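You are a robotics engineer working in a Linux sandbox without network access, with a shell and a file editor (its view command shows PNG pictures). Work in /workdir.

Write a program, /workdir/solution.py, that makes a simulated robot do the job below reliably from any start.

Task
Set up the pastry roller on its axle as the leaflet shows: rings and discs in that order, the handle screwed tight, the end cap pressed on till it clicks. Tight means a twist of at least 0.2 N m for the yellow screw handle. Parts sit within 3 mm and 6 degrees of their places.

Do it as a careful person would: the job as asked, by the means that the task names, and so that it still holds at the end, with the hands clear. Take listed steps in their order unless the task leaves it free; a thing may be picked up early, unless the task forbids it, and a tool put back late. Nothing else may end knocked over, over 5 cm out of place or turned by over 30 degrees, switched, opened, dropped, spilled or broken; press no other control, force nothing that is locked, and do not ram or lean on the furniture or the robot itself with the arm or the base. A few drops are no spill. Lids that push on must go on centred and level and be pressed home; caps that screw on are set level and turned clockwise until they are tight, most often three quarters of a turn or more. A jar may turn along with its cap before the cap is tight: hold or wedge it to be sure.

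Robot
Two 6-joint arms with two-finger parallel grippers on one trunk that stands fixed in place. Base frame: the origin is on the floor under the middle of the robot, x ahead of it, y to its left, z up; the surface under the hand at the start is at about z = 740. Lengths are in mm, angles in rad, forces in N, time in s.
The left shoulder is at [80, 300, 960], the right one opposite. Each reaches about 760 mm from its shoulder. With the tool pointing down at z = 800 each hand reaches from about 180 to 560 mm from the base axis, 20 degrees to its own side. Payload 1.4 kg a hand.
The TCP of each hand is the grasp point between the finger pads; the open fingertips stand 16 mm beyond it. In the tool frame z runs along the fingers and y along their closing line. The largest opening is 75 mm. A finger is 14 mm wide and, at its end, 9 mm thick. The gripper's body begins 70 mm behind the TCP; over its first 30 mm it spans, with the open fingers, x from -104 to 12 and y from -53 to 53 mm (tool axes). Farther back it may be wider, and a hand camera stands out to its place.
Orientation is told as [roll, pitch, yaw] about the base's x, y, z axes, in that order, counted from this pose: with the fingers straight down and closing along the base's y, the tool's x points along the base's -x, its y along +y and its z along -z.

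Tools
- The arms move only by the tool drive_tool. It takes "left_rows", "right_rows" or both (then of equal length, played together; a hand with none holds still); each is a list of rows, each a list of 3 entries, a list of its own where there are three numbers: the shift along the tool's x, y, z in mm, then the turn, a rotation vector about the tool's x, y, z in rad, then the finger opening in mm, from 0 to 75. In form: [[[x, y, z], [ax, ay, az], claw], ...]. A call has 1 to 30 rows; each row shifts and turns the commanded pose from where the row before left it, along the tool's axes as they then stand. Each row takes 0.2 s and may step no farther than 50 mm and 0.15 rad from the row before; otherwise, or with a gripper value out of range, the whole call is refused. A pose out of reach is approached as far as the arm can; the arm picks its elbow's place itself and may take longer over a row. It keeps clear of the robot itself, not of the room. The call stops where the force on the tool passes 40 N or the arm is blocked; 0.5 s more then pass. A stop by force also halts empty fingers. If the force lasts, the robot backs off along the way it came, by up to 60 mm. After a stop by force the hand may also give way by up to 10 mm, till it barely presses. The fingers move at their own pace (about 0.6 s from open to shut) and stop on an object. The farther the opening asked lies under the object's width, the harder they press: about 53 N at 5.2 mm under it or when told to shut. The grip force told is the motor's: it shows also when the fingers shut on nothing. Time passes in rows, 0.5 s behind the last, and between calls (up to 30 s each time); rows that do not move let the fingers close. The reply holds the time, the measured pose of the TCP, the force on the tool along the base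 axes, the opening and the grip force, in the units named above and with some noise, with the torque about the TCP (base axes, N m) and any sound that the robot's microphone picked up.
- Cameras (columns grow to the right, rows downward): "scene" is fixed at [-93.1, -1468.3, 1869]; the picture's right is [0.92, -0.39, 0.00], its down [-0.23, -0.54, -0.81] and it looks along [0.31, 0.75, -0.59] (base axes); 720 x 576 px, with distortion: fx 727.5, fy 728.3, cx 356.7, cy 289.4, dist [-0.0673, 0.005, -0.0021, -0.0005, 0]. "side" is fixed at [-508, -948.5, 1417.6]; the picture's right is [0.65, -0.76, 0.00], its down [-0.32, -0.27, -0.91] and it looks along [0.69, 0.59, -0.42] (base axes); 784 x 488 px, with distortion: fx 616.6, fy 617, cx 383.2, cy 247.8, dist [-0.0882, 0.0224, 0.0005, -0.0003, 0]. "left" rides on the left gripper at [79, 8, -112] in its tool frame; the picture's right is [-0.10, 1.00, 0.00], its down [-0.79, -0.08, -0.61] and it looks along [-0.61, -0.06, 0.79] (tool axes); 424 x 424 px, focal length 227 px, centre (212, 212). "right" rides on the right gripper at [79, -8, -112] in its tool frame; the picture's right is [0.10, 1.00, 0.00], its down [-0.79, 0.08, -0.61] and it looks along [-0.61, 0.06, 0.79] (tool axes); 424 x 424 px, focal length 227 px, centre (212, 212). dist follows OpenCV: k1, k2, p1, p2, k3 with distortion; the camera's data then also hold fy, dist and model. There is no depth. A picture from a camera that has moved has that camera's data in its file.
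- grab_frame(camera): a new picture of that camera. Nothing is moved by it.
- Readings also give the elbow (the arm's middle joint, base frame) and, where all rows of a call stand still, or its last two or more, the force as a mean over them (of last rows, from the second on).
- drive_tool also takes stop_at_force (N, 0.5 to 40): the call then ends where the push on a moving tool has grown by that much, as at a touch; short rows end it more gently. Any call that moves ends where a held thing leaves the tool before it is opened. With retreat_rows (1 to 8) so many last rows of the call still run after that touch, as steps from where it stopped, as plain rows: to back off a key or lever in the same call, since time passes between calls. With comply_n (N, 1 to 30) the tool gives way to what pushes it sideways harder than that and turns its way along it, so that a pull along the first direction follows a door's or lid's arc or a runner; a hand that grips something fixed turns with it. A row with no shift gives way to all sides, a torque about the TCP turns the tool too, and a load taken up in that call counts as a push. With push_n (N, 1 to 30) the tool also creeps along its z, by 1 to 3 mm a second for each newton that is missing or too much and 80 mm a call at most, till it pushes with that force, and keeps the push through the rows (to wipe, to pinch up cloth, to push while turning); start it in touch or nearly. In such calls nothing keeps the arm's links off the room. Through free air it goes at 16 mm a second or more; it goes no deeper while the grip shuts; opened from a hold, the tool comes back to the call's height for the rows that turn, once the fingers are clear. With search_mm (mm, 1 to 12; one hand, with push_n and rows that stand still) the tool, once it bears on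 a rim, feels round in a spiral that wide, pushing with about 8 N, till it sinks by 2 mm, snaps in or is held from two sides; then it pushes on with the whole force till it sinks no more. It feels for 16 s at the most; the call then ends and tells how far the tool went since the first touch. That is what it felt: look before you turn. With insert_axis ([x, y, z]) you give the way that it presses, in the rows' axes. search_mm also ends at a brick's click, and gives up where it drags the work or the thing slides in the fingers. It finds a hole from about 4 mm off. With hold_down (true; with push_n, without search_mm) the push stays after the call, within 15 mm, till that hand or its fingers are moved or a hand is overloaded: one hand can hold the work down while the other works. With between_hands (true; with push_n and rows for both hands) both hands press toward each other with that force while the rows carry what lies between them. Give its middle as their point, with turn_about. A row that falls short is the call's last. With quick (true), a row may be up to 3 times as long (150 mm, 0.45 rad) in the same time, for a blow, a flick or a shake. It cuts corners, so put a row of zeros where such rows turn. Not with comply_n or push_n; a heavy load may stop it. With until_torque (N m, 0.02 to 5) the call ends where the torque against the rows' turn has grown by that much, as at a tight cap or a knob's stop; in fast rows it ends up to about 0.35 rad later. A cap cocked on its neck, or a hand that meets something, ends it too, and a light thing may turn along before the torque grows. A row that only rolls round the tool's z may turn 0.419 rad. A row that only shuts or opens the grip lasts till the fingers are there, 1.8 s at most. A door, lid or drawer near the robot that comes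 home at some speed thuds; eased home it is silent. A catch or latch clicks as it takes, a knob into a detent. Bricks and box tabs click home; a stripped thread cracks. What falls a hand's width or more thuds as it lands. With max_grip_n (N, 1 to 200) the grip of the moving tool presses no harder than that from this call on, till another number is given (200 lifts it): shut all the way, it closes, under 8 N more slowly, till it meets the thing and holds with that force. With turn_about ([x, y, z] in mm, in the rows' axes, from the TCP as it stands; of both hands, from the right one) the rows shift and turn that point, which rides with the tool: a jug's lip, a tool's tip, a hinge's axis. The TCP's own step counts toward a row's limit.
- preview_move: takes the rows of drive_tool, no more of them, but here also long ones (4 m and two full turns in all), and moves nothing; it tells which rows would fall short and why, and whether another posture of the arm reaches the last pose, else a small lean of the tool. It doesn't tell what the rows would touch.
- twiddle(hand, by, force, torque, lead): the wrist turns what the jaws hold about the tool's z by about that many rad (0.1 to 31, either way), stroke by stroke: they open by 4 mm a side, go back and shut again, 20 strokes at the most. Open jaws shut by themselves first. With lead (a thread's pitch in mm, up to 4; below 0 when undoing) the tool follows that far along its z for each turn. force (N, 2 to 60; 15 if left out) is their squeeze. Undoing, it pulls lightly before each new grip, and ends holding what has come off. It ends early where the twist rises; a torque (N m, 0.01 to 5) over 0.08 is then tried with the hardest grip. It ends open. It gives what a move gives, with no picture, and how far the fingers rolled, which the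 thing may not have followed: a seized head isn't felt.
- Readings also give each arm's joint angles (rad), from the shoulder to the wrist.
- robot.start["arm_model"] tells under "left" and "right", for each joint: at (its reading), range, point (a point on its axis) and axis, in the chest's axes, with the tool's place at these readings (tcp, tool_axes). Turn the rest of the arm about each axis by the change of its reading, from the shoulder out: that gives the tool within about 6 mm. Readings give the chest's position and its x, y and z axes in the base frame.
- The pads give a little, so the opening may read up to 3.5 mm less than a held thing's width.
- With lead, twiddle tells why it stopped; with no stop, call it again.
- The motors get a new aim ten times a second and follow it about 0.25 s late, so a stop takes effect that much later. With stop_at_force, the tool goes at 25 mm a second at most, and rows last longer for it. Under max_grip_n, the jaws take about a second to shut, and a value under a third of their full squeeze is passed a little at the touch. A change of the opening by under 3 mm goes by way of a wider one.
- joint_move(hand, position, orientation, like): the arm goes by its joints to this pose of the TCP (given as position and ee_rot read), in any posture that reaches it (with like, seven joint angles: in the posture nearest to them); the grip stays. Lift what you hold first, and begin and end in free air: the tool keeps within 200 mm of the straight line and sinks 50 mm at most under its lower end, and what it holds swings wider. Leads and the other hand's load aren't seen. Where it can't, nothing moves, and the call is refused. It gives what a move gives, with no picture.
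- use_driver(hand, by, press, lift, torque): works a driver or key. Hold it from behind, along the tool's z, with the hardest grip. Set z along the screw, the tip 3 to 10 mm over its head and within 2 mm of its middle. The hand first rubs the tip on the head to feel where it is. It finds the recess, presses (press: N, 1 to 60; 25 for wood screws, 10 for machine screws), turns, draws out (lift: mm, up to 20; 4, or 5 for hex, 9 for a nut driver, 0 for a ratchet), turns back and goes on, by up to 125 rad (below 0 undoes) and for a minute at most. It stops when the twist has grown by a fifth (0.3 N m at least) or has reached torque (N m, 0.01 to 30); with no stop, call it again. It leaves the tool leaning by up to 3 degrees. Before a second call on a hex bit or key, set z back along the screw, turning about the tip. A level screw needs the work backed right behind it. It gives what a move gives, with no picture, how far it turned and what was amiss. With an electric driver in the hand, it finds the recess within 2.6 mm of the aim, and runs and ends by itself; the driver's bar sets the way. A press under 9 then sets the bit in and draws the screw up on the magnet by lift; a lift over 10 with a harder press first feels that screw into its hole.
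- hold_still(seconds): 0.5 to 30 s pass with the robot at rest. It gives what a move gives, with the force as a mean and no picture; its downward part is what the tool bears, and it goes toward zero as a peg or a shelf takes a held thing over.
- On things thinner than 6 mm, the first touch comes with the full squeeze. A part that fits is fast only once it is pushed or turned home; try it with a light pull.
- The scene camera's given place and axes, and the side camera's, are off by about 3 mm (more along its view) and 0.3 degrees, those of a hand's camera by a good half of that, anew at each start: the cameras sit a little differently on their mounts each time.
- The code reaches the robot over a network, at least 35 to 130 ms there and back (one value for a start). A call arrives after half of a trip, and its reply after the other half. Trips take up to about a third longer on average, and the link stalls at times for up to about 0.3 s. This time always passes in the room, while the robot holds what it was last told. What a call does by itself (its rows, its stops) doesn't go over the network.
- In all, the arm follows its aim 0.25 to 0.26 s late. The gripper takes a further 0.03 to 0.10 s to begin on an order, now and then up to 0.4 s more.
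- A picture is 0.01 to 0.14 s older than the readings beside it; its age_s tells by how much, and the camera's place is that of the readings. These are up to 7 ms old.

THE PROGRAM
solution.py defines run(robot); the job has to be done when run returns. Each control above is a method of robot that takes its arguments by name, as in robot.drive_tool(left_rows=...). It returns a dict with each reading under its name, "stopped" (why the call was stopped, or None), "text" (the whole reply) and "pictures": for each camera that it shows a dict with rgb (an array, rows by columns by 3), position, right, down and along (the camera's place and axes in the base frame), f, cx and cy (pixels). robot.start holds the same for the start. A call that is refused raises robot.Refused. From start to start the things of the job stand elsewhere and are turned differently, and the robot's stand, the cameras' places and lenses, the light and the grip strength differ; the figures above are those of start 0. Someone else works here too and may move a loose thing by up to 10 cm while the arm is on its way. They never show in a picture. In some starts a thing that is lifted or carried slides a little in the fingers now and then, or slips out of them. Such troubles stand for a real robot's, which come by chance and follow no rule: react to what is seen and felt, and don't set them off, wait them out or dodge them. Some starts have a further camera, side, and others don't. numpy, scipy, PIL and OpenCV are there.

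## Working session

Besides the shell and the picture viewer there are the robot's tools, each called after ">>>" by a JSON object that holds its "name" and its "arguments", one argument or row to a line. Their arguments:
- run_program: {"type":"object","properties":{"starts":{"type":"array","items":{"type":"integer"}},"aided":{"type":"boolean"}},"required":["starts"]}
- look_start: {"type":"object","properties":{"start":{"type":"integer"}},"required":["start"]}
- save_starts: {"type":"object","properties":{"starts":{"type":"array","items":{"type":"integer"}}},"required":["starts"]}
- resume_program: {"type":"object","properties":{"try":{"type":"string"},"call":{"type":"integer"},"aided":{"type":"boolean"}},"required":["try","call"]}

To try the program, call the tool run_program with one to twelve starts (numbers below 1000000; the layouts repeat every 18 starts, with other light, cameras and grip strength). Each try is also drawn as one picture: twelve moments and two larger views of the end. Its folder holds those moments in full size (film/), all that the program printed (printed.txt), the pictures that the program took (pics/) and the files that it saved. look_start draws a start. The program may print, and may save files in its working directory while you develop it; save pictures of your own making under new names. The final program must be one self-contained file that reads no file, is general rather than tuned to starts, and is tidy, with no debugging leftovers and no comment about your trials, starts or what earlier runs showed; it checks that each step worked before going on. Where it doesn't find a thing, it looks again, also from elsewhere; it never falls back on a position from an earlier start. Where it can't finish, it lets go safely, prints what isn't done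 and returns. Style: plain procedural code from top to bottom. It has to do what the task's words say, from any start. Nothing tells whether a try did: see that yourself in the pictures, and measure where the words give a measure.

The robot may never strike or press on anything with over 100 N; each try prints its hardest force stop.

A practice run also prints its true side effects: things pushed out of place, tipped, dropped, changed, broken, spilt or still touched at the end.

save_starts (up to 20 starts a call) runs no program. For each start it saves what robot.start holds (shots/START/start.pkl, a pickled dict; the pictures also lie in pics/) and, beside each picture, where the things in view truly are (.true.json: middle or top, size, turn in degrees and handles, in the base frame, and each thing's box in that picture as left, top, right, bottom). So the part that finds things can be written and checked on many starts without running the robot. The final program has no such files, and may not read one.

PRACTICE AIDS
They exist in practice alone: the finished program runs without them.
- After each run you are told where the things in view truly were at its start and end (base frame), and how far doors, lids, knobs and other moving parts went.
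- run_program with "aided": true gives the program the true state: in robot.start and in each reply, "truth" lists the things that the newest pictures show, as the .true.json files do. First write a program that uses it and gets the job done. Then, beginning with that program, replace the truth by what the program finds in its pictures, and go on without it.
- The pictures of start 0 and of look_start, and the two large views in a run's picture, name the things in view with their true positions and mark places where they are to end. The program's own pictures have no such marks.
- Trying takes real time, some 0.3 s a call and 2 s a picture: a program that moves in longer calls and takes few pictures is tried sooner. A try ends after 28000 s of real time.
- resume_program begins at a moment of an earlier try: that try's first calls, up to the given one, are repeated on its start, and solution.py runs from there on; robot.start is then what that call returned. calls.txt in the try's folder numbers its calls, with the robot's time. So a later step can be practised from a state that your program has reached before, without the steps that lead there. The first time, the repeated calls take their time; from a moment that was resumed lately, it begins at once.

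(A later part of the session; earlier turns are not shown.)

```bash
cd /workdir; cat src/c_vision.py src/e_looking.py
```

```text
# ---------------------------------------------------------------- pictures

def colour_masks(image):
    red, green, blue = np.moveaxis(image, -1, 0)
    warm, mild, value = np.log(red / green), np.log(green / blue), image.max(-1)
    grey = (abs(warm - 0.01) < 0.09) & (abs(mild - 0.01) < 0.14)
    masks = {
        "yellow": (mild > 0.7) & (warm < 0.12 + 0.16 * mild) & (warm > -0.1) & (value > 45),
        "orange": (warm > 0.42) & (mild > 0.45) & (warm > 0.2 + 0.2 * mild) & (value > 60),
        "green": (warm < -0.25) & (mild > 0.38) & (value > 25),
        "blue": (mild < -0.2) & (warm < -0.2) & (value > 30),
        "white": grey & (value > 125),
        "grey": grey & (value > 45),
        "black": (value < 85) & (abs(warm) < 0.25) & (abs(mild) < 0.25),
        "wood": (warm > 0.13) & (warm < 0.5) & (mild > 0.15) & (mild < 0.62) & (value > 45),
        "table": (warm < -0.09) & (warm > -0.3) & (mild > -0.06) & (mild < 0.22) & (value > 70),
    }
    return {name: mask.astype(np.float32) for name, mask in masks.items()}


def axes_of(picture):
    u, _, v = np.linalg.svd(np.array([picture["right"], picture["down"], picture["along"]]).T)
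    return u @ v


def develop(picture, camera):
    """Turn a picture into a view: colours balanced on the mint table top, sorted into masks."""
    raw = picture["rgb"].astype(np.float32) + 2
    warm, mild = np.log(raw[..., 0] / raw[..., 1]), np.log(raw[..., 1] / raw[..., 2])
    table = (warm < -0.05) & (warm > -0.35) & (mild > -0.05) & (mild < 0.35) & (raw[..., 1] > 70)
    gains = world.setdefault("gains", {})
    if table.mean() > 0.04:
        gains[camera] = np.float32([142, 170, 162]) / np.median(raw[table], 0)
    image = raw * gains.get(camera, np.float32(1))
    return {"image": image, "masks": colour_masks(image), "p": np.array(picture["position"], float),
            "R": axes_of(picture), "f": np.array([picture["f"], picture.get("fy", picture["f"])]),
            "centre": np.array([picture["cx"], picture["cy"]]) - 0.5,
            "dist": np.array(picture.get("dist", np.zeros(5)), float), "in_front": []}


def project(view, points):
    local = (points - view["p"]) @ view["R"]
    flat = local[..., :2] / np.maximum(local[..., 2:], 5)
    if view["dist"].any():
        (k1, k2, p1, p2, k3), x, y = view["dist"], flat[..., 0], flat[..., 1]
        r = np.minimum(x * x + y * y, 2)
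        stretch = 1 + r * (k1 + r * (k2 + r * k3))
        flat = np.stack([x * stretch + 2 * p1 * x * y + p2 * (r + 2 * x * x),
                         y * stretch + p1 * (r + 2 * y * y) + 2 * p2 * x * y], -1)
    return view["centre"] + view["f"] * flat


def back_project(view, pixels, z):
    flat = cv2.undistortPoints(((pixels - view["centre"]) / view["f"])[:, None], np.eye(3), view["dist"])[:, 0]
    rays = np.c_[flat, np.ones(len(flat))] @ view["R"].T
    return view["p"] + rays * ((z - view["p"][2]) / np.minimum(rays[:, 2:], -1e-3))


def sample(image, pixels):
    grid = pixels.reshape(-1, pixels.shape[-2], 2).astype(np.float32)
    values = [cv2.remap(image, grid[i:i + 30000], None, cv2.INTER_LINEAR) for i in range(0, len(grid), 30000)]
    return np.concatenate(values).reshape(pixels.shape[:-1] + image.shape[2:])


def in_picture(view, pixels, border=4):
    size = np.array(view["image"].shape[1::-1])
    return ((pixels > border) & (pixels < size - 1 - border)).all(-1)


# ---------------------------------------------------------------- shapes

def ring_shape(colour, face, radius, bevel):
    return [(colour, np.vstack([drum(face, 0, 18), drum(radius, bevel, 18 - bevel)]))]


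FINGERTIP = np.array([[6.5, 0, 14.5], [6.5, 2.5, 14.5], [-5, 0, 15.4], [7.1, 0, -12], [7.1, 6.7, -12], [-26.7, 0, -12]])
FINGER = np.vstack([FINGERTIP, [[x, y, -66] for x in (-68, 12) for y in (0, 34)]])
PALM = np.array([[x, y, z] for x in (-104, 14) for y in (-72, 72) for z in (-100, -64)], float)


def finger_pair(finger, opening):
    return [(finger + [0, opening / 2, 0]) * [1, side, 1] for side in (-1, 1)]


# Each kind of thing as convex pieces with their colours, standing on its own origin.
SHAPES = {
    "white": [("white", circle(28.2, 9.7))],
    "disc": [("yellow", drum(13, 0, 10))]
            + [("yellow", drum(9.5, 4.1, 6.5, 24) + centre) for centre in circle(16.75, 0, 12)],
    "orange": ring_shape("orange", 20.6, 23.2, 1.5),
    "green": ring_shape("green", 21.2, 23.5, 2.3),
    "blue": ring_shape("blue", 21.3, 23.8, 1.5),
    "handle": [("yellow", np.vstack([drum(16.2, 0, 6), drum(17, 0.8, 5.2)])),
               ("yellow", drum(13.9, 6, 57, 6)), ("yellow", drum(4.5, 57, 64))],
    "cap": [("black", np.vstack([drum(13.6, 0, 13), circle(10, 15.7)]))],
    "fingertips": [("black", tip) for tip in finger_pair(FINGERTIP, 75)],
    "board": [("wood", slab(121.75, 1.2, 7))],
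    "plate": [("any", slab(1, 0, 1) * PLATE)],
    "column": [("grey", drum(24, 0, 70))],
    "axle": [("yellow", drum(16.6, 69.6, AXLE_SEAT)), ("yellow", drum(12.9, 45, 69.6)),
             ("any", drum(5.9, AXLE_SEAT, 185)), ("any", drum(3.5, 185, AXLE_TIP))],
}
SHAPES.update({"close " + kind: SHAPES[kind] + [("any", circle(6.8, HEIGHT[kind]))] for kind in ORDER})
SHAPES.update({"close white": [("any", drum(27.8, 0.4, 9.6)), ("any", circle(27.8, 9.7)), ("any", circle(6.8, 10))],
               "close handle": SHAPES["handle"], "close cap": SHAPES["cap"]})
SYMMETRY = {"disc": np.pi / 6, "handle": np.pi / 3}


def new_thing(kind, p, yaw=0.0):
    return {"kind": kind, "p": np.array(p, float), "R": about(2, yaw)}


def pieces(thing):
    shape = thing.get("shape") or SHAPES[thing["kind"]]
    return [(colour, thing["p"] + points @ thing["R"].T) for colour, points in shape]


def paint(canvas, view, points, value):
    pixels = np.clip(project(view, points), -3000, 3000)
    cv2.fillConvexPoly(canvas, cv2.convexHull(np.int32(np.round(pixels * 16))), value, shift=4)


def outline(view, points):
    """Points along a convex piece's outline, two pixels apart, with their outward normals."""
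    pixels = project(view, points)
    first = cv2.convexHull(pixels.astype(np.float32), returnPoints=False).ravel()
    second = np.append(first[1:], first[0])
    sides = pixels[second] - pixels[first]
    lengths = norm(sides)
    ends = np.append(0, np.cumsum(lengths))
    places = np.arange(1, ends[-1], max(2, ends[-1] / 500))
    k = np.searchsorted(ends, places) - 1
    share = ((places - ends[k]) / lengths[k])[:, None]
    normals = sides[k, ::-1] * [1, -1] / lengths[k, None]
    return points[first[k]] * (1 - share) + points[second[k]] * share, normals


def visible_outlines(view, things, others):
    """The stretches of the things' outlines that nothing known hides: {(index, colour): (points, normals)}."""
    layers = [(norm(points.mean(0) - view["p"]) + 1e4 * (thing["kind"] == "board"), index, colour, points)
              for index, thing in enumerate(things + others) for colour, points in pieces(thing)
              if ((points - view["p"]) @ view["R"][:, 2]).min() > 15]
    layers.sort(key=lambda layer: -layer[0])
    canvas = np.full(view["image"].shape[:2], -1, np.int32)
    for rank, points in enumerate([layer[3] for layer in layers] + view["in_front"]):
        paint(canvas, view, points, min(rank, len(layers)))
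    colours = np.array([layer[2] for layer in layers] + ["", ""])
    stretches = {}
    for rank, (_, index, colour, points) in enumerate(layers):
        if index < len(things):
            points, normals = outline(view, points)
            stretches.setdefault((index, colour), []).append(np.c_[points, normals, np.full(len(points), rank)])
    found = {}
    for (index, colour), table in stretches.items():
        points, normals, rank = np.split(np.vstack(table), [3, 5], 1)
        pixels, rank = project(view, points), rank[:, 0]
        free = in_picture(view, pixels)
        for step in (1.6, 3):
            column, row = np.int32(np.round(pixels + step * normals) * free[:, None]).T
            beyond = canvas[row, column]
            free &= (beyond <= rank) & ((colours[beyond] != colour) | (beyond == rank) | (colour == "any"))
        if free.any():
            found[index, colour] = points[free], normals[free]
    return found


def find_edges(view, colour, pixels, normals, reach):
    """How far along each normal the edge of this colour lies, and whether there is one."""
    steps = np.arange(-reach - 2.5, reach + 2.6, 0.5)
    line = pixels[:, None] + steps[:, None] * normals[:, None]
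    profile, rows, k = sample(view["image"], line), np.arange(len(line)), np.arange(5, len(steps) - 5)
    contrast = np.minimum(norm(profile[:, k - 2] - profile[:, k + 2]) / 22, 1.2)
    contrast += 0.002 * norm(profile[:, k - 1] - profile[:, k + 1])
    if colour != "any":
        total = np.c_[np.zeros(len(line)), np.cumsum(sample(view["masks"][colour], line), 1)]
        coloured = (total[:, k] - total[:, k - 5] - total[:, k + 6] + total[:, k + 1]) / 5
        contrast = 0.6 * (contrast + coloured) if view.get("close up") else coloured
    best = np.argmax(contrast - 0.25 * abs(steps[k]) / reach, 1)
    window = profile[rows[:, None], k[best, None] + np.arange(-5, 6)]
    found = contrast[rows, best] > 0.6
    if colour == "wood":  # the board's side is dark, so only the table's green is told from it
        found &= colour_masks(window[:, -2:].mean(1) + 1)["table"] > 0
        window = window @ [[-0.8], [1], [0]]
    inside, outside = window[:, :2].mean(1), window[:, -2:].mean(1)
    jump = inside - outside
    share = np.einsum("nsc,nc->ns", window - outside[:, None], jump) / (norm(jump)[:, None] ** 2 + 1)
    offsets = steps[k[best]] - 2.75 + 0.5 * np.clip(share, 0, 1).sum(1)
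    return offsets, found & (norm(jump) > 12) & in_picture(view, pixels + offsets[:, None] * normals)


def nudged(body, change):
    return {**body, "p": body["p"] + change[:3], "R": rotation(change[3:]) @ body["R"]}


def align(view, things, spreads, camera_spread=0.0, others=(), reaches=(6, 4, 2.5, 2)):
    """Fit the things and the camera to the picture's edges.

    A spread is a 6 x 6 matrix, or its diagonal, that tells how far a body may shift and turn.
    Gives the fitted view (with the count of matched edge points as its support), the fitted things,
    the share of each outline that was matched, and the covariance.
    """
    prior = np.zeros((6 * len(things) + 7,) * 2)
    for i, spread in enumerate([camera_spread, *spreads]):
        prior[6 * i:6 * i + 6, 6 * i:6 * i + 6] = spread if np.ndim(spread) == 2 else np.eye(6) * spread
    prior[-1, -1] = 0.25
    x, information = np.zeros(len(prior)), np.eye(len(prior))
    matched, expected = np.zeros(len(things)), np.zeros(len(things))

    def bodies():
        change = (prior @ x)[:-1].reshape(-1, 6)
        return nudged(view, change[0]), [nudged(thing, c) for thing, c in zip(things, change[1:])]

    for reach in reaches:
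        seen, placed = bodies()
        rows, misses, owners = [np.zeros((0, len(x)))], [np.zeros(0)], [np.zeros(0, int)]
        expected[:] = 0
        for (index, colour), (points, normals) in visible_outlines(seen, placed, list(others)).items():
            pixels = project(seen, points)
            offsets, found = find_edges(seen, colour, pixels, normals, reach)
            slope = 10 * turned(project(seen, points[:, None] + 0.1 * np.eye(3)) - pixels[:, None], normals)
            row = np.zeros((len(points), len(x)))
            row[:, :6] = -np.c_[slope, np.cross(points - seen["p"], slope)]
            row[:, 6 * index + 6:6 * index + 12] = np.c_[slope, np.cross(points - placed[index]["p"], slope)]
            row[:, -1] = 1
            rows.append(row[found] @ prior)
            misses.append(offsets[found])
            owners.append(np.full(found.sum(), index))
            expected[index] += len(points)
        rows, misses, owners = np.vstack(rows), np.concatenate(misses), np.concatenate(owners)
        misses = misses + rows[:, :-1] @ x[:-1]
        for scale in (reach, reach / 2, reach / 3, reach / 3):
            weights = 1 / (1 + ((misses - rows @ x) / scale) ** 2) / max(0.8, reach / 3) ** 2
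            information = np.eye(len(x)) + rows.T @ (rows * weights[:, None])
            x = np.linalg.solve(information, rows.T @ (weights * misses))
        matched = np.bincount(owners, abs(misses - rows @ x) < 1, len(things))
    seen, placed = bodies()
    covariance = prior @ np.linalg.inv(information) @ prior.T
    return {**seen, "support": matched.sum()}, placed, matched / np.maximum(expected, 12), covariance


def fit_thing(view, thing, spread, others=(), reaches=(8, 5, 3, 2, 2)):
    """Fit one thing, trying its lobes or corners both ways. Gives the thing and the share matched."""
    turns = (0, SYMMETRY[thing["kind"]] / 2) if thing["kind"] in SYMMETRY else (0,)
    fits = [align(view, [{**thing, "R": thing["R"] @ about(2, turn)}], [spread], 0.0, others, reaches)
            for turn in turns]
    best = max(fits, key=lambda fit: fit[2][0])
    return best[1][0], best[2][0]


def fit_closely(view, part, spread, others=(), reaches=(3, 2, 2)):
    """Fit a part that is nearly in place, also by its hole and by edges that gloss or shade has paled."""
    model = {**part, "kind": "close " + part["kind"]}
    _, (fitted,), (share,), _ = align({**view, "close up": True}, [model], [spread], 0.0, others, reaches)
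    return {**fitted, "kind": part["kind"], "score": share}



# ---------------------------------------------------------------- looking with the hands

def place_camera(hand, view):
    """Put a hand's view where the arm model has it, with the hand and its load in the foreground."""
    arm = arms[hand]
    view["p"], view["R"] = camera_pose(hand, view["q"], view["play"], arm["errors"])
    p, R, _ = forward(hand, link_angles(view["q"], view["play"], arm["errors"]), arm["errors"])
    near = finger_pair(FINGER, arm["width"]) + [PALM]
    if arm["held"]:
        held = arm["held"]
        near.append(held["p"] + drum(RADIUS[held["kind"]] + 1, -1, HEIGHT[held["kind"]] + 1) @ held["R"].T)
    view["in_front"] = [p + points @ R.T for points in near]
    return view


def photograph(robot, hand):
    view = develop(robot.grab_frame(camera=hand)["pictures"][hand], hand)
    place, axes = arms[hand]["told"]
    R = view["R"] @ axes.T
    view.update(q=inverse(hand, view["p"] - R @ place, R, AS_READ), play=arms[hand]["play"])
    return place_camera(hand, view)


def from_the_tool(hand, view):
    """The same view in the tool's own frame."""
    return {**view, "p": arms[hand]["camera"][0], "R": arms[hand]["camera"][1], "in_front": []}


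def find_fingertips(hand, views):
    """Correct the camera's place on the hand by where it sees the open fingertips."""
    tips = [new_thing("fingertips", [0, 0, 0])]
    fits = [align(from_the_tool(hand, view), tips, [0.0], [2, 2, 2, 0, 0, 0], (), (8, 5, 3, 2)) for view in views]
    best = max(fits, key=lambda fit: fit[2][0])[0]
    arms[hand]["camera"] = best["p"], best["R"]


def turn_onto_board(view):
    """Turn a roughly placed camera until the board lies where the picture shows it."""
    board, steps = world["board"], np.linspace(-1, 1, 9)
    square = np.array([[x, y, 0] for x in steps for y in steps])
    rim = square[abs(square).max(1) == 1]
    inner, outer = 108 * square + BOARD_TOP * UP, np.vstack([140 * rim, 160 * rim])
    wood = cv2.blur(view["masks"]["wood"] + view["masks"]["yellow"] - view["masks"]["table"], (5, 5))
    nods, rolls = np.arange(-0.22, 0.23, 0.02), np.arange(-0.15, 0.16, 0.05)
    turns = np.array([rotation(view["R"] @ [a, b, c]) for a in nods for b in nods for c in rolls])
    inner, outer = (sample(wood, project(view, (board["p"] + points @ board["R"].T - view["p"]) @ turns + view["p"]))
                    for points in (inner, outer))
    return {**view, "R": turns[np.argmax(inner.mean(1) - 0.7 * outer.mean(1))] @ view["R"]}


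def refit_arm(hand):
    """Fit the arm's errors, and the axle's place, to all camera poses that its pictures have shown."""
    arm = arms[hand]
    q, play, p, R, axle, weights = map(np.array, zip(*arm["sightings"]))
    anchor = world["axle"]["p"][:2] if "axle" in world else np.zeros(2)

    def misfit(x):
        model_p, model_R = camera_pose(hand, q, play, x[2:] * ERROR_SPREAD)
        miss = np.c_[model_p - p, rotation_vector(model_R @ np.swapaxes(R, 1, 2)), anchor + 10 * x[:2] - axle]
        return np.r_[turned(weights, miss).ravel(), x]

    x = least_squares(misfit, np.r_[0, 0, arm["errors"] / ERROR_SPREAD], loss="soft_l1", f_scale=2, max_nfev=12).x
    say("  refit", len(q), misfit(x)[8 * len(q) - 8:8 * len(q)], "rms %.2f" % misfit(x)[:-26].std())  #D
    arm["errors"] = x[2:] * ERROR_SPREAD
    if "axle" in world:
        world["axle"] = {**world["axle"], "p": np.r_[anchor + 10 * x[:2], TABLE_Z]}


def landmarks():
    """The things on which a camera's pose is measured, how far each may be off, and what else may hide them."""
    things, others = [world["board"]] + fixtures(), []
    spreads = [0.0, [6, 6, 0, 0, 0, 0]][:len(things)]
    for part in world["parts"]:
        peg = pegs()[np.argmin(norm(pegs() - part["p"]))]
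        if part["level"] and norm(peg - part["p"]) < 4 and part["kind"] == "disc" and "disc" not in world["moved"]:
            things.append({**part, "p": peg})
            spreads.append([0.2, 0.2, 0, 0, 0, 0.03])
        else:
            others.append(part)
    return things, spreads, others


def measure(view, experience):
    """Where a view shows its camera and the axle to be, with the weights of these figures; None if it cannot tell.

    The fewer pictures the arm model rests on, the farther from its forecast the camera is sought.
    """
    things, spreads, others = landmarks()
    fits = [align(view, things, spreads, [5] * 3 + [0.02] * 3, others, (5, 3, 2, 2))]
    for rough in [view] + ([turn_onto_board(view)] if experience < 12 else []):
        rough = align(rough, things, [0.0] * len(things), [20] * 3 + [0.08] * 3, others, (16, 12, 8, 6, 4))[0]
        fit = align(rough, things, spreads, [15] * 3 + [0.05] * 3, others, (4, 3, 2, 2))
        if experience < 3 or (fit[0]["support"] > 1.15 * fits[0][0]["support"] + 20 and fit[2].max() > 0.55):
            fits.append(fit)
    seen, fitted, shares, covariance = max(fits[experience < 3:], key=lambda fit: fit[0]["support"])
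    say("  bearing", seen["p"] - view["p"], rotation_vector(seen["R"] @ view["R"].T) * 57.3, shares, [int(f[0]["support"]) for f in fits])  #D
    if shares[0] < 0.25 and (experience < 3 or shares.max() < 0.55):
        return None
    chosen = np.r_[0:6, 12, 13] if "axle" in world else np.r_[0:8]
    noise = covariance[np.ix_(chosen, chosen)] * 2 + np.diag([0.35] * 3 + [0.0015] * 3 + [0.2] * 2) ** 2
    weights = np.linalg.inv(np.linalg.cholesky(noise))
    weights[6:] *= "axle" in world and shares[1] > 0.45
    axle = fitted[1]["p"][:2] if "axle" in world else np.zeros(2)
    return view["q"], view["play"], seen["p"], seen["R"], axle, weights


def take_bearing(hand, view):
    """Learn more about the arm's errors from a view of the board or the axle, and place the view anew."""
    sighting = measure(view, len(arms[hand]["sightings"]))
    if sighting:
        arms[hand]["sightings"].append(sighting)
        refit_arm(hand)
        place_camera(hand, view)


def plate_axes(views, p):
    """How the plate at this place is turned: so that it matches the most edges in the views."""
    def support(yaw):
        plate, column = new_thing("plate", p, yaw), new_thing("column", p)
        return sum(align(view, [plate], [[1, 1, 0, 0, 0, 0]], 0.0, [column], (2,))[0]["support"] for view in views)

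    return about(2, max(np.arange(0, np.pi, 0.06), key=support))


def find_axle(views):
    """The axle as the yellow collar and rod that fit best in several views at once."""
    best = (0.3, None)
    for view in views:
        for _, p in spot(view, "axle", TABLE_Z)[:3]:
            axle, shares = new_thing("axle", p), []
            for other, spread in zip([view] + views, [8] + [2] * len(views)):
                _, (axle,), (share,), _ = align(other, [axle], [[spread, spread, 0, 0, 0, 0]])
                shares.append(share)
            score = np.mean(sorted(shares[1:])[-3:])
            say("  axle?", axle["p"], np.array(shares))  #D
            if score > best[0]:
                best = (score, axle)
    return best[1] and {**best[1], "plate": plate_axes(views, best[1]["p"])}


def outward(hand, p):
    """The heading from an arm's shoulder to a place."""
    return np.arctan2(p[1] - 300 * SIDE[hand], p[0] - 60)


def viewpoints(hand, target, near, far, count=900):
    """Free postures from which the hand's camera has the target in the upper half of its picture."""
    arm, draw = arms[hand], np.random.default_rng(len(arms[hand]["sightings"])).uniform
    R = attitude(outward(hand, target) + draw(-1, 1, count), draw(-0.15, 0.75, count))
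    rays = np.c_[draw(-0.3, 0.3, count), draw(-0.5, -0.15, count), np.ones(count)]
    rays *= (draw(near, far, count) / norm(rays))[:, None]
    rays = turned(R, rays @ arm["camera"][1].T)
    q = inverse(hand, target - rays - R @ arm["camera"][0], R, arm["errors"])
    usable = clearance(hand, q, 75, floor=TABLE_Z + 40) > usual_margin(hand) + 4
    if world["stack"] and norm((target - world["axle"]["p"])[:2]) > 45:
        sight = target - np.linspace(0, 1, 20)[:, None, None] * rays - world["axle"]["p"]
        usable &= ((norm(sight[..., :2]) > 45) | (sight[..., 2] > AXLE_TIP + 50)).all(0)
    return q[usable]


def look_at(robot, hand, target, near, far, unlike=()):
    """Take a picture of a place from a posture that is near at hand, or else unlike the given ones."""
    options = viewpoints(hand, target, near, far)
    merit = -norm(options - arms[hand]["q"])
    if len(unlike):
        merit = 0.2 * merit + norm((options[:, None] - np.array(unlike)) * [2, 1.5, 1.5, 1, 1, 0.7]).min(1)
    for goal in options[np.argsort(-merit)[:4]]:
        if travel(robot, hand, goal):
            view = photograph(robot, hand)
            if len(arms[hand]["sightings"]) == 0:
                find_fingertips(hand, [view])
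            take_bearing(hand, view)
            return view
    return None


def calibrate(robot, hand):
    """Learn where the hand truly is from pictures of the board and the axle, and find the parts on the way."""
    arm, views, known = arms[hand], [], world["parts"]

    def look(target, near, far):
        view = look_at(robot, hand, target, near, far, [view["q"] for view in views])
        views.extend([view] if view else [])

    def review():
        """Go through all pictures again with what is known by now. True once the axle is found."""
        find_fingertips(hand, views)
        for _ in range(2):
            sightings = [measure(place_camera(hand, view), len(arm["sightings"])) for view in views]
            arm["sightings"] = list(filter(None, sightings)) or arm["sightings"]
            refit_arm(hand)
            if not world["stack"] and (axle := find_axle([place_camera(hand, view) for view in views])):
                world["axle"] = axle
        world["parts"] = [dict(part) for part in known]
        for view in views:
            update_parts(place_camera(hand, view))
        return "axle" in world

    for attempt in range(24):
        if len(arm["sightings"]) >= 4 and review():
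            break
        aside = 170 * heading(np.float64(2.4 * attempt)) * (len(arm["sightings"]) >= 4)
        look(world["board"]["p"] + aside, 330, 560)
    else:
        raise Unfinished(f"the {hand} hand's camera does not find the board and the axle")
    for _ in range(4):
        look(world["board"]["p"], 190, 300)
        look((world["axle"]["p"] + 0.4 * world["board"]["p"]) / 1.4 + 30 * UP, 240, 380)
    review()
    return views
```

```bash
cd /workdir; cat src/d_survey.py src/h_job.py devtail.py build.py ed.py; sed -n 1,60p show.py
```

```text
# ---------------------------------------------------------------- finding things

def in_workspace(p):
    reach = np.minimum(*(norm(p[..., :2] - [60, 300 * side]) for side in SIDE.values()))
    inside = (p[..., 0] > 120) & (reach < 800)
    return inside & (before_leaflet(p) > 0) if "leaflet" in world else inside


def before_leaflet(p):
    """How far a point lies in front of the leaning leaflet, or beside it."""
    foot, toward, half_width = world["leaflet"]
    aside = abs((p - foot) @ np.cross(UP, toward)) - half_width
    return np.maximum(0.87 * ((foot - p) @ toward + LEAFLET_LEAN * (p[..., 2] - TABLE_Z)), aside)


def open_mask(view, colour, known):
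    """A colour's mask without the pixels that the fingers or known things account for."""
    hidden = np.zeros(view["image"].shape[:2], np.uint8)
    for points in view["in_front"] + [points for thing in known for _, points in pieces(thing)]:
        if ((points - view["p"]) @ view["R"][:, 2]).min() > 5:
            paint(hidden, view, points, 1)
    return view["masks"][colour] * (1 - cv2.dilate(hidden, np.ones((3, 3), np.uint8)))


def spot(view, kind, z, known=(), R=np.eye(3)):
    """Places at height z where a patch has this kind's colour, size and shape: (score, place), best first."""
    colour = SHAPES[kind][0][0]
    body = np.vstack([points for c, points in SHAPES[kind] if c == colour])
    body = body[::max(1, len(body) // 40)] @ R.T
    middle = (body.min(0) + body.max(0)) / 2
    mask, ground = open_mask(view, colour, known), np.maximum(view["masks"]["table"], view["masks"]["wood"])
    pixels = np.argwhere(mask > 0)[:, ::-1].astype(float)
    if not len(pixels):
        return []
    cells = np.round((back_project(view, pixels, z + middle[2]) - middle) / 3) @ [1, 1j, 0]
    places = np.unique(cells)
    places = np.c_[3 * places.real, 3 * places.imag, np.full(len(places), z)]
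    places = places[in_workspace(places)]
    if len(places):
        places = places[sample(ground, project(view, places[:, None] + middle + circle(42, 0, 10))).mean(1) > 0.15]
    if not len(places):
        return []
    corners = project(view, places[:, None] + body)
    rim = np.take_along_axis(corners, np.argmax(corners @ circle(1, 0, 16)[:, :2].T, 1)[..., None], 1)
    centre = (rim.min(1, keepdims=True) + rim.max(1, keepdims=True)) / 2
    spokes = rim - centre
    inner = np.concatenate([centre + share * spokes for share in (0.6, 0.8)], 1)
    outer = centre + spokes * (1.2 + 1.5 / (norm(spokes)[..., None] + 0.1))
    score = sample(mask, inner).mean(1) * (1 - sample(mask, outer).mean(1)) * (norm(spokes).mean(1) > 3)
    if kind == "axle":
        score *= sample(view["masks"]["grey"], project(view, places[:, None] + circle(30, 10, 12))).mean(1)
    else:
        score *= np.minimum(1, sample(ground, outer).mean(1) / 0.5)
    found = []
    while score.max() > 0.3 and len(found) < 8:
        best = np.argmax(score)
        found.append((score[best], places[best]))
        score[norm(places - places[best]) < 36] = 0
    return found


def find_board(view):
    """The peg board as the best square of wood and parts on the table: (score, thing)."""
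    grid = np.stack(np.meshgrid(np.arange(0, 900, 4.0), np.arange(-800, 800, 4.0), TABLE_Z + BOARD_TOP), -1)[:, :, 0]
    pixels, masks = project(view, grid), view["masks"]
    plan = sample(masks["wood"] + 0.7 * (masks["yellow"] - masks["table"]), pixels)
    offsets = np.stack(np.meshgrid(*[np.arange(-200, 201, 4.0)] * 2, 0), -1)[:, :, 0]
    best = (0, None)
    for yaw in np.arange(0, np.pi / 2, 0.04):
        edge = abs(offsets @ about(2, yaw)).max(-1)
        inner, outer = edge < BOARD_HALF, (edge >= BOARD_HALF) & (edge < BOARD_HALF + 20)
        score = cv2.filter2D(plan, -1, np.float32(inner / inner.sum() - 0.6 * outer / outer.sum()))
        score *= in_workspace(grid)
        k = np.unravel_index(np.argmax(score), score.shape)
        if score[k] > best[0]:
            best = (score[k], new_thing("board", grid[k] - BOARD_TOP * UP, yaw))
    return best


def foot_line(origin, yaw, distance, span):
    """Points along the foot of a leaflet that lies this far toward yaw, the way toward it and the way up its face."""
    along, across = heading(yaw)[..., None, :], heading(yaw + np.pi / 2)[..., None, :]
    return origin + distance[..., None, None] * along + span[:, None] * across, along, LEAFLET_LEAN * along + UP


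def find_leaflet(view):
    """The leaflet behind the board, roughly: the middle of its foot, the heading toward it, and its half width."""
    yaw, distance = np.meshgrid(np.arange(-1.6, 1.61, 0.035), np.arange(170, 460, 5.0))
    foot, along, slope = foot_line(world["board"]["p"], yaw, distance, np.linspace(-130, 130, 27))
    grey = view["image"].mean(-1)
    inked = np.float32(cv2.morphologyEx(grey, cv2.MORPH_BLACKHAT, np.ones((9, 9), np.uint8)) > 35)
    face = np.concatenate([project(view, foot + height * slope) for height in range(30, 200, 20)], -2)
    score = (sample(view["masks"]["table"], project(view, foot - 12 * along)).mean(-1)
             * sample(view["masks"]["grey"], project(view, foot + 10 * slope)).mean(-1)
             * sample(view["masks"]["grey"], face).mean(-1) * np.minimum(1, 8 * sample(inked, face).mean(-1)))
    k = np.unravel_index(np.argmax(score), score.shape)
    return foot[k].mean(0), along[k][0], 1000.0


def refine_leaflet(views):
    """Set the leaflet's foot on the line where the views show the table meeting paper, up to where bare table shows."""
    middle, toward, _ = world["leaflet"]
    yaw, distance = np.meshgrid(np.arctan2(toward[1], toward[0]) + np.arange(-0.3, 0.31, 0.015), np.arange(-45, 46, 3))
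    foot, along, slope = foot_line(middle, yaw, distance, np.arange(-600, 601, 15))
    meeting = sum(sample(view["masks"]["table"], project(view, foot - gap * along))
                  * sample(view["masks"]["grey"], project(view, foot + gap * slope))
                  for view in views for gap in (4, 8, 14))
    k = np.unravel_index(np.argmax(meeting[..., 25:56].sum(-1)), yaw.shape)
    bare = on_map(world["bare"], foot[k] + 20 * along[k])
    paper = np.flatnonzero(np.convolve((meeting[k] > 0.5) & ~bare, np.ones(3), "same") > 2)
    if len(paper) > 10:
        first, last = foot[k][paper[[0, -1]]]
        world["leaflet"] = (first + last) / 2, along[k][0], norm(last - first) / 2 + 45


def pegs():
    board = world["board"]
    grid = np.array([[i * PEG_PITCH, j * PEG_PITCH, PEG_SEAT] for i in (-1, 0, 1) for j in (-1, 0, 1)])
    return board["p"] + grid @ board["R"].T


def beyond_board(p):
    """How far a place lies outside the board's edge; below zero on it."""
    return abs((p - world["board"]["p"]) @ world["board"]["R"])[..., :2].max(-1) - BOARD_HALF


def from_stand(p):
    """A place in the axes of the plate under the axle."""
    return (p - world["axle"]["p"]) @ world["axle"]["plate"]


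def ground_at(p):
    return TABLE_Z + BOARD_TOP * (beyond_board(p) < 0)


TABLE_GRID = np.stack(np.meshgrid(np.arange(-200, 1000, 8.0), np.arange(-900, 900, 8.0), TABLE_Z), -1)[:, :, 0]


def mark_bare(view):
    """Note where a view shows the bare table. All else, but for the job's own things, counts as clutter."""
    world["bare"] |= sample(open_mask(view, "table", []), project(view, TABLE_GRID)) > 0.9
    world["bare"] |= beyond_board(TABLE_GRID) < 20
    for part in world["parts"]:
        world["bare"] |= norm((TABLE_GRID - part["p"])[..., :2]) < RADIUS[part["kind"]] + 20
    if "axle" in world:
        world["bare"] |= (abs(from_stand(TABLE_GRID)) < PLATE + 20).all(-1)
    bare = cv2.morphologyEx(np.uint8(world["bare"]), cv2.MORPH_CLOSE, np.ones((3, 3), np.uint8))
    core = cv2.findNonZero(cv2.erode(bare, np.ones((5, 5), np.uint8)))
    clutter = cv2.fillConvexPoly(np.zeros_like(bare), cv2.convexHull(core), 1) > bare
    world["from clutter"] = 8 * cv2.distanceTransform(np.uint8(~clutter), cv2.DIST_L2, 3)


def on_map(chart, p):
    """What a chart of the table holds at these places."""
    cells = np.int32(np.round((p - TABLE_GRID[0, 0])[..., 1::-1] / 8))
    row, column = np.moveaxis(np.clip(cells, 0, np.array(chart.shape) - 1), -1, 0)
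    return chart[row, column]


def fixtures():
    """The axle with all that is on it as one thing, in a list that is empty until the axle is found."""
    shape, top = SHAPES["axle"][:2], AXLE_SEAT
    for part in world["stack"]:
        shape += [(colour, points @ part["R"].T + top * UP) for colour, points in SHAPES[part["kind"]]]
        top += HEIGHT[part["kind"]]
    shape += [(colour, np.maximum(points, [-99, -99, top])) for colour, points in SHAPES["axle"][2:]
              if points[:, 2].max() > top]
    return [{**world["axle"], "shape": shape}] if "axle" in world else []


def rests_level(kind, p):
    """Whether a part at this place has a peg's seat, the board or the table under it."""
    from_peg = norm((pegs() - p)[:, :2]).min()
    if p[2] == TABLE_Z + PEG_SEAT:
        return kind in ORDER and from_peg < 9
    return p[2] == ground_at(p) and (from_peg - 12 if p[2] > TABLE_Z else beyond_board(p)) > RADIUS[kind] - 5


def can_lean(part):
    """Whether a part leans no more than it can, and has a peg, an edge or another part to lean on."""
    p = part["p"]
    gaps = [abs(beyond_board(p)), norm((pegs() - p)[:, :2]).min() - 12]
    gaps += [outside(abs(from_stand(p)[:2]) - PLATE[:2])] if "axle" in world else []
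    gaps += [gap - RADIUS[other["kind"]] for other in world["parts"] if (gap := norm((other["p"] - p)[:2])) > 12]
    return part["R"][2, 2] > 0.78 and min(gaps) < RADIUS[part["kind"]] + 4


def examine(view, guess, others):
    """Fit a part to a view: level on what lies under it or, where that fits clearly worse, leaning."""
    kind, half = guess["kind"], HEIGHT[guess["kind"]] / 2
    rough, coloured = fit_thing(view, guess, [8, 8, 5, 0.15, 0.15, 0.12], others)
    free = fit_closely(view, rough, [4, 4, 4, 0.1, 0.1, 0.1], others, (4, 3, 2, 2))
    fits = [{**free, "score": free["score"] - (0.12 if can_lean(free) else 0.45), "level": False}]
    for z in (TABLE_Z, TABLE_Z + BOARD_TOP, TABLE_Z + PEG_SEAT):
        p = back_project(view, project(view, free["p"] + half * free["R"][:, 2])[None], z + half)[0]
        p[2] = z
        if rests_level(kind, p):
            level = new_thing(kind, p, np.arctan2(free["R"][1, 0], free["R"][0, 0]))
            fits.append({**fit_closely(view, level, [4, 4, 0, 0, 0, 0.1], others, (4, 3, 2, 2)), "level": True})
    best = max(fits, key=lambda fit: fit["score"])
    best["dbg"] = np.array([coloured] + [f["score"] for f in fits])  #D
    return {**best, "score": min(best["score"], coloured + 0.25)}


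def candidates(view, kinds):
    """Rough places where a view shows something like a part of these kinds, best first."""
    found = [{**new_thing(kind, p), "score": score}
             for kind in kinds for score, p in spot(view, kind, TABLE_Z + BOARD_TOP, fixtures())]
    return sorted(found, key=lambda thing: -thing["score"])


def in_plain_sight(view, thing):
    """Whether a view shows nearly all of a thing's outline, large enough to judge it."""
    points = thing["p"] + drum(RADIUS[thing["kind"]], 0, HEIGHT[thing["kind"]], 8) @ thing["R"].T
    if norm(thing["p"] - view["p"]) > 2.2 * view["f"][0] or not in_picture(view, project(view, points)).all():
        return False
    hidden = np.zeros(view["image"].shape[:2], np.uint8)
    for front in view["in_front"]:
        paint(hidden, view, front, 255)
    return sample(hidden, project(view, points)).mean() < 20


def has_gone(view, part):
    """Whether a view shows the bare table or board where a part was."""
    kind = part["kind"]
    middle = part["p"] + drum(0.6 * RADIUS[kind], 0.3 * HEIGHT[kind], 0.7 * HEIGHT[kind], 8) @ part["R"].T
    ground = view["masks"]["table"] + view["masks"]["wood"]
    return in_plain_sight(view, part) and sample(ground, project(view, middle)).mean() > 0.8


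def update_parts(view):
    """Bring the list of loose parts in line with a hand camera's view."""
    seen = []
    for guess in candidates(view, set(world["wanted"])):
        sight = view["p"] - guess["p"]
        steepness = sight[2] / norm(sight)
        if in_plain_sight(view, guess) and steepness > 0.3 and all(norm(p["p"] - guess["p"]) > 20 for p in seen):
            part = examine(view, guess, fixtures())
            if part["score"] > 0.72:
                seen.append({**part, "score": part["score"] - norm(sight) / 2000 - 0.25 * (1 - steepness)})
    world["parts"] = [part for part in world["parts"] if not has_gone(view, part)]
    for part in world["parts"]:
        part["score"] *= 0.85 if in_plain_sight(view, part) else 1
    kept = []
    for part in sorted(seen + world["parts"], key=lambda part: -part["score"]):
        room = sum(other["kind"] == part["kind"] for other in kept) < world["wanted"].count(part["kind"])
        if room and all(norm((other["p"] - part["p"])[:2]) > 25 for other in kept):
            kept.append(part)
    world["parts"] = kept
    mark_bare(view)


# ---------------------------------------------------------------- the job

def survey(robot):
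    """Find the board and the leaflet in the fixed cameras, then the axle and all parts with a hand's camera."""
    world.clear()
    world.update({"parts": [], "stack": [], "wanted": ORDER + ["handle", "cap"], "moved": set(), "last seen": {},
                  "at work": None, "heard": "", "bare": np.zeros(TABLE_GRID.shape[:2], bool),
                  "fixed cameras": [name for name in robot.start["pictures"] if name not in SIDE]})
    for hand in SIDE:
        meet_arm(robot.start, hand)
    view = develop(robot.start["pictures"]["scene"], "scene")
    world["board"] = find_board(view)[1]
    world["leaflet"] = find_leaflet(view)
    mark_bare(view)
    make_room(robot, "right")
    refine_leaflet([view] + calibrate(robot, "right"))
    for kind in HEIGHT:
        if is_missing(kind):
            search(robot, kind)
    for p in world["parts"]: say(p["kind"], p["p"], "%.2f" % p["score"], p["level"])  #D


def stand_back(robot):
    """Set down what a hand still holds and take both arms clear of the work."""
    for hand in SIDE:
        try:
            if arms[hand]["held"]:
                put_aside(robot, hand)
            if "from clutter" in world and not arms[hand]["held"]:
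                park(robot, hand)
        except (Unfinished, robot.Refused) as trouble:
            print(f"The {hand} arm stays where it is: {trouble}.")


def run(robot):
    try:
        survey(robot)
        for kind in ORDER + ["handle", "cap"]:
            _save("a_%d" % len(world["stack"]), robot)  #D
            rescue_parts(robot)
            mount(robot, kind)
        print("The roller is set up.")
    except (Unfinished, robot.Refused) as trouble:
        say(_tb.format_exc())  #D
        print(f"Not finished: {trouble}. Still to go on: {', '.join(NAMES[kind] for kind in world['wanted'])}.")
    stand_back(robot)


import pickle as _pk, time as _time, traceback as _tb
_LOG=[];_CALLS=[];_STD=['clock','chest position','chest axes','truth']+[h+'_'+k for h in SIDE for k in ('position','ee_rot','wrist_force','ft_torque','width','gripper_force','joint angles','elbow')]
class _Logged:
    def __init__(s,r): s.r=r;s.Refused=r.Refused;s.start=r.start;s.n=0
    def __getattr__(s,name):
        def call(**kw):
            r=getattr(s.r,name)(**kw);s.n+=1
            if name=='grab_frame':
                c=kw['camera'];say(' [%d] picture'%s.n,c)
                _LOG.append(dict(n=s.n,cam=c,picture=dict(r['pictures'][c]),truth=r.get('truth'),state=_pk.dumps((arms,world))))
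            else:
                x=[l for l in r['text'].split('\n') if l and l.split(':')[0] not in _STD and 'joints allow' not in l and 'mean force' not in l]
                if x or r['stopped']: say(' [%d] NOTE'%s.n,x or r['stopped'])
            s.last=r;_CALLS.append((s.n,name,kw,r['text']))
            return r
        return call
def _wrap(body):
    def run(robot):
        SAY[0]=open('say.txt','w');t=_time.time();r=_Logged(robot)
        try: body(r)
        except Exception: say(_tb.format_exc());print(_tb.format_exc()[-400:])
        finally:
            _pk.dump(dict(log=_LOG,calls=_CALLS,truth=robot.start.get('truth'),state=(arms,world)),open('log.pkl','wb'));say('calls',r.n,'real',_time.time()-t,'cpu',_time.process_time())
    return run
def _save(name,robot): _pk.dump((arms,world),open('%s.pkl'%name,'wb'));say('SAVED',name,'at call',robot.n)
def _load(name):
    a,w=_pk.load(open('/workdir/runs/%s.pkl'%name,'rb'));arms.clear();arms.update(a);world.clear();world.update({'heard':'',**w})
def _load_at(run,n):
    e=[e for e in _pk.load(open('/workdir/runs/%s/log.pkl'%run,'rb'))['log'] if e['n']==n][0]
    a,w=_pk.loads(e['state']);arms.clear();arms.update(a);world.clear();world.update(w)
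if 'run' in globals(): run=_wrap(run)
import glob,sys,re
src=''.join(open(f).read() for f in sorted(glob.glob('/workdir/src/*.py')))
final='final' in sys.argv
if final: src=''.join(l for l in src.splitlines(True) if not l.rstrip().endswith('#D'))
open('/workdir/core.py','w').write(src)
if final: open('/workdir/solution.py','w').write(src.rstrip()+'\n')
else:
    tail=open('/workdir/devtail.py').read()
    if len(sys.argv)>1: tail+=open(sys.argv[1]).read()
    open('/workdir/solution.py','w').write(src+tail)
def sub(f,a,b,n=1):
    f='/workdir/src/'+f;s=open(f).read();assert s.count(a)>=1,(f,a);open(f,'w').write(s.replace(a,b) if n==0 else s.replace(a,b,n))
def block(f,start,end,new):
    f='/workdir/src/'+f;s=open(f).read();i=s.index(start);j=s.index(end,i+1) if end else len(s);open(f,'w').write(s[:i]+new+s[j:])
# show.py run n1,n2,.. [x0,y0,x1,y1] [scale] [cols] [raw]
from core import *
import pickle,sys,glob
def load(run): return pickle.load(open(sorted(glob.glob(f'/workdir/runs/{run}*/log.pkl'),key=len)[0],'rb'))
def restore(e):
    a,w=pickle.loads(e['state']);arms.clear();arms.update(a);world.clear();world.update(w);world['leaflet']=(*world['leaflet'],1000.)[:3];world.get('axle',{}).setdefault('plate',np.eye(3));[arms[h].setdefault('failed grasps',[]) for h in arms]
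    class R:
        def grab_frame(s,camera): return {'pictures':{camera:e['picture']}}
    return photograph(R(),e['cam']) if e['cam'] in SIDE else develop(e['picture'],e['cam'])
def tile(e,v,things,box,sc,label=''):
    x0,y0,x1,y1=box;im=cv2.resize(e['picture']['rgb'][y0:y1,x0:x1,::-1],None,fx=sc,fy=sc,interpolation=cv2.INTER_CUBIC)
    for P,n in (visible_outlines({**v,"in_front":[]},things,[]).values() if things else []):
        for u in (project(v,P)-[x0,y0]+.5)*sc: cv2.circle(im,(int(u[0]),int(u[1])),1 if sc>2.5 else 0,(255,0,255),-1)
    cv2.putText(im,str(e['n'])+label,(3,14),0,.5,(0,0,255),2);return im
def sheet(T,cols,name='v/a.png'):
    T=T+[0*T[0]]*(-len(T)%cols);cv2.imwrite('/workdir/'+name,np.vstack([np.hstack(T[i:i+cols]) for i in range(0,len(T),cols)]))
if __name__=='__main__':
    L=load(sys.argv[1]);ns=list(map(int,sys.argv[2].split(',')));a=sys.argv[3:]+[None]*4
    box=list(map(int,a[0].split(','))) if a[0] else [0,0,424,300];sc=float(a[1] or 1);T=[]
    for e in L['log']:
        if e['n'] in ns:
            v=restore(e);h=e['cam'];th=[world['board']]+fixtures()+world['parts']
            if h in SIDE and arms[h]['held']: th.append(in_base(h))
            T.append(tile(e,v,[] if a[3] else th,box,sc))
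    sheet(T,int(a[2] or 3))
```

```bash
cd /workdir; ls runs | tail -30; ls runs/025_start95; awk '/SAVED a_9/{f=1} f' runs/025_start95/say.txt | grep -v settle | cut -c1-200 | head -50
```

```text
021_start67
021_start68
021_start69
021_start70
022_start73
022_start74
022_start75
022_start76
022_start77
022_start78
022_start79
022_start80
022_start81
022_start84
022_start87
022_start89
023_start15
024_start15
025_start102
025_start104
025_start105
025_start107
025_start116
025_start90
025_start92
025_start94
025_start95
025_start97
025_start98
025_start99
a_0.pkl
a_1.pkl
a_2.pkl
a_3.pkl
a_4.pkl
a_5.pkl
a_6.pkl
a_7.pkl
a_8.pkl
a_9.pkl
calls.txt
film.png
printed.txt
say.txt
solution.py
SAVED a_9 at call 291
PLAN handle [605.23 -90.19 740.  ] ('left', np.float64(-1.2292568063690803), np.float64(1.0471975511965976), None)
  travel right 1 22.0 [ 220.12 -467.46 1070.59]
PLAN handle [605.23 -90.19 740.  ] ('left', np.float64(-1.2292568063690803), np.float64(1.0471975511965976), None)
  travel left 1 22.0 [603.78 -86.11 823.5 ]
 [296] picture left
  bearing [ 0.29 -0.61  0.47] [-0.23 -0.24  0.53] [0.   0.49] [178]
  seen handle [604.44 -91.01 740.  ] [-0.79 -0.83  0.  ] [0. 0. 1.] 0.90 True [0.84 0.52 0.9 ]
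  grip 22.4 [-0.46 -0.14 -0.27]
 [303] picture left
  hold [30.86  0.23 22.98] [0.13 0.18 1.65] [-0. -0.  0.] 0.83 0.83 22.4
  travel left 3 22.0 [ 512.08 -104.18 1002.14]
 [306] picture left
  hold [30.99  0.41 24.62] [-0.45 -0.09  0.97] [ 0.  0. -0.] 0.97 0.97 22.4
  bearing [ 1.4  -1.31  1.84] [0.64 0.56 0.26] [0.   0.32] [86]
 [308] picture left
  hold [30.53  0.32 25.59] [-0.25 -0.04  0.56] [ 0.  0. -0.] 0.99 0.99 22.4
  sink [ 3.15 -3.17  7.08] [ 1.7 -2.6  3. ]
  stir 2 [ 1.53 -1.65  6.05] [ 2.8 -2.7  3.5]
  stir 4 [ 1.78 -2.18  6.45] [ 2.1 -2.1  3.4]
  thread False [-1.62 -3.54 -4.06] [-3.7  1.2  0.9] [ 0.01 -0.02  0.03]
 [314] picture left
  hold [30.29  0.28 26.16] [-0.17 -0.06  0.38] [ 0. -0. -0.] 0.94 0.94 22.4
 [316] NOTE ['heard: thud, thud']
 [325] picture left
  bearing [ 0.58 -0.74  2.96] [0.35 0.32 0.03] [0.   0.41] [138]
 [330] picture left
  bearing [ 0.24 -1.07  2.74] [0.46 0.26 0.02] [0.   0.44] [159]
Traceback (most recent call last):
  File "solution.py", line 1898, in run
    mount(robot, kind)
    ~~~~~^^^^^^^^^^^^^
  File "solution.py", line 1846, in mount
    if put_on(robot, hand):
       ~~~~~~^^^^^^^^^^^^^
  File "solution.py", line 1796, in put_on
    if {"handle": screw_on, "cap": press_on}.get(kind, slide_on)(robot, hand, *pose):
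       ~~~~~~~~~~~~~~~~~~~~~~~~~~~~~~~~~~~~~~~~~~~~~~~~~~~~~~~~~^^^^^^^^^^^^^^^^^^^^
  File "solution.py", line 1770, in screw_on
    raise Unfinished("the screw handle does not get tight")
<run_path>.Unfinished: the screw handle does not get tight

  travel left 1 22.0 [ 211.12  442.18 1066.47]
  travel right 1 22.0 [ 220.12 -467.46 1070.59]
calls 337 real 1043.0001921653748 cpu 130.692055027
```

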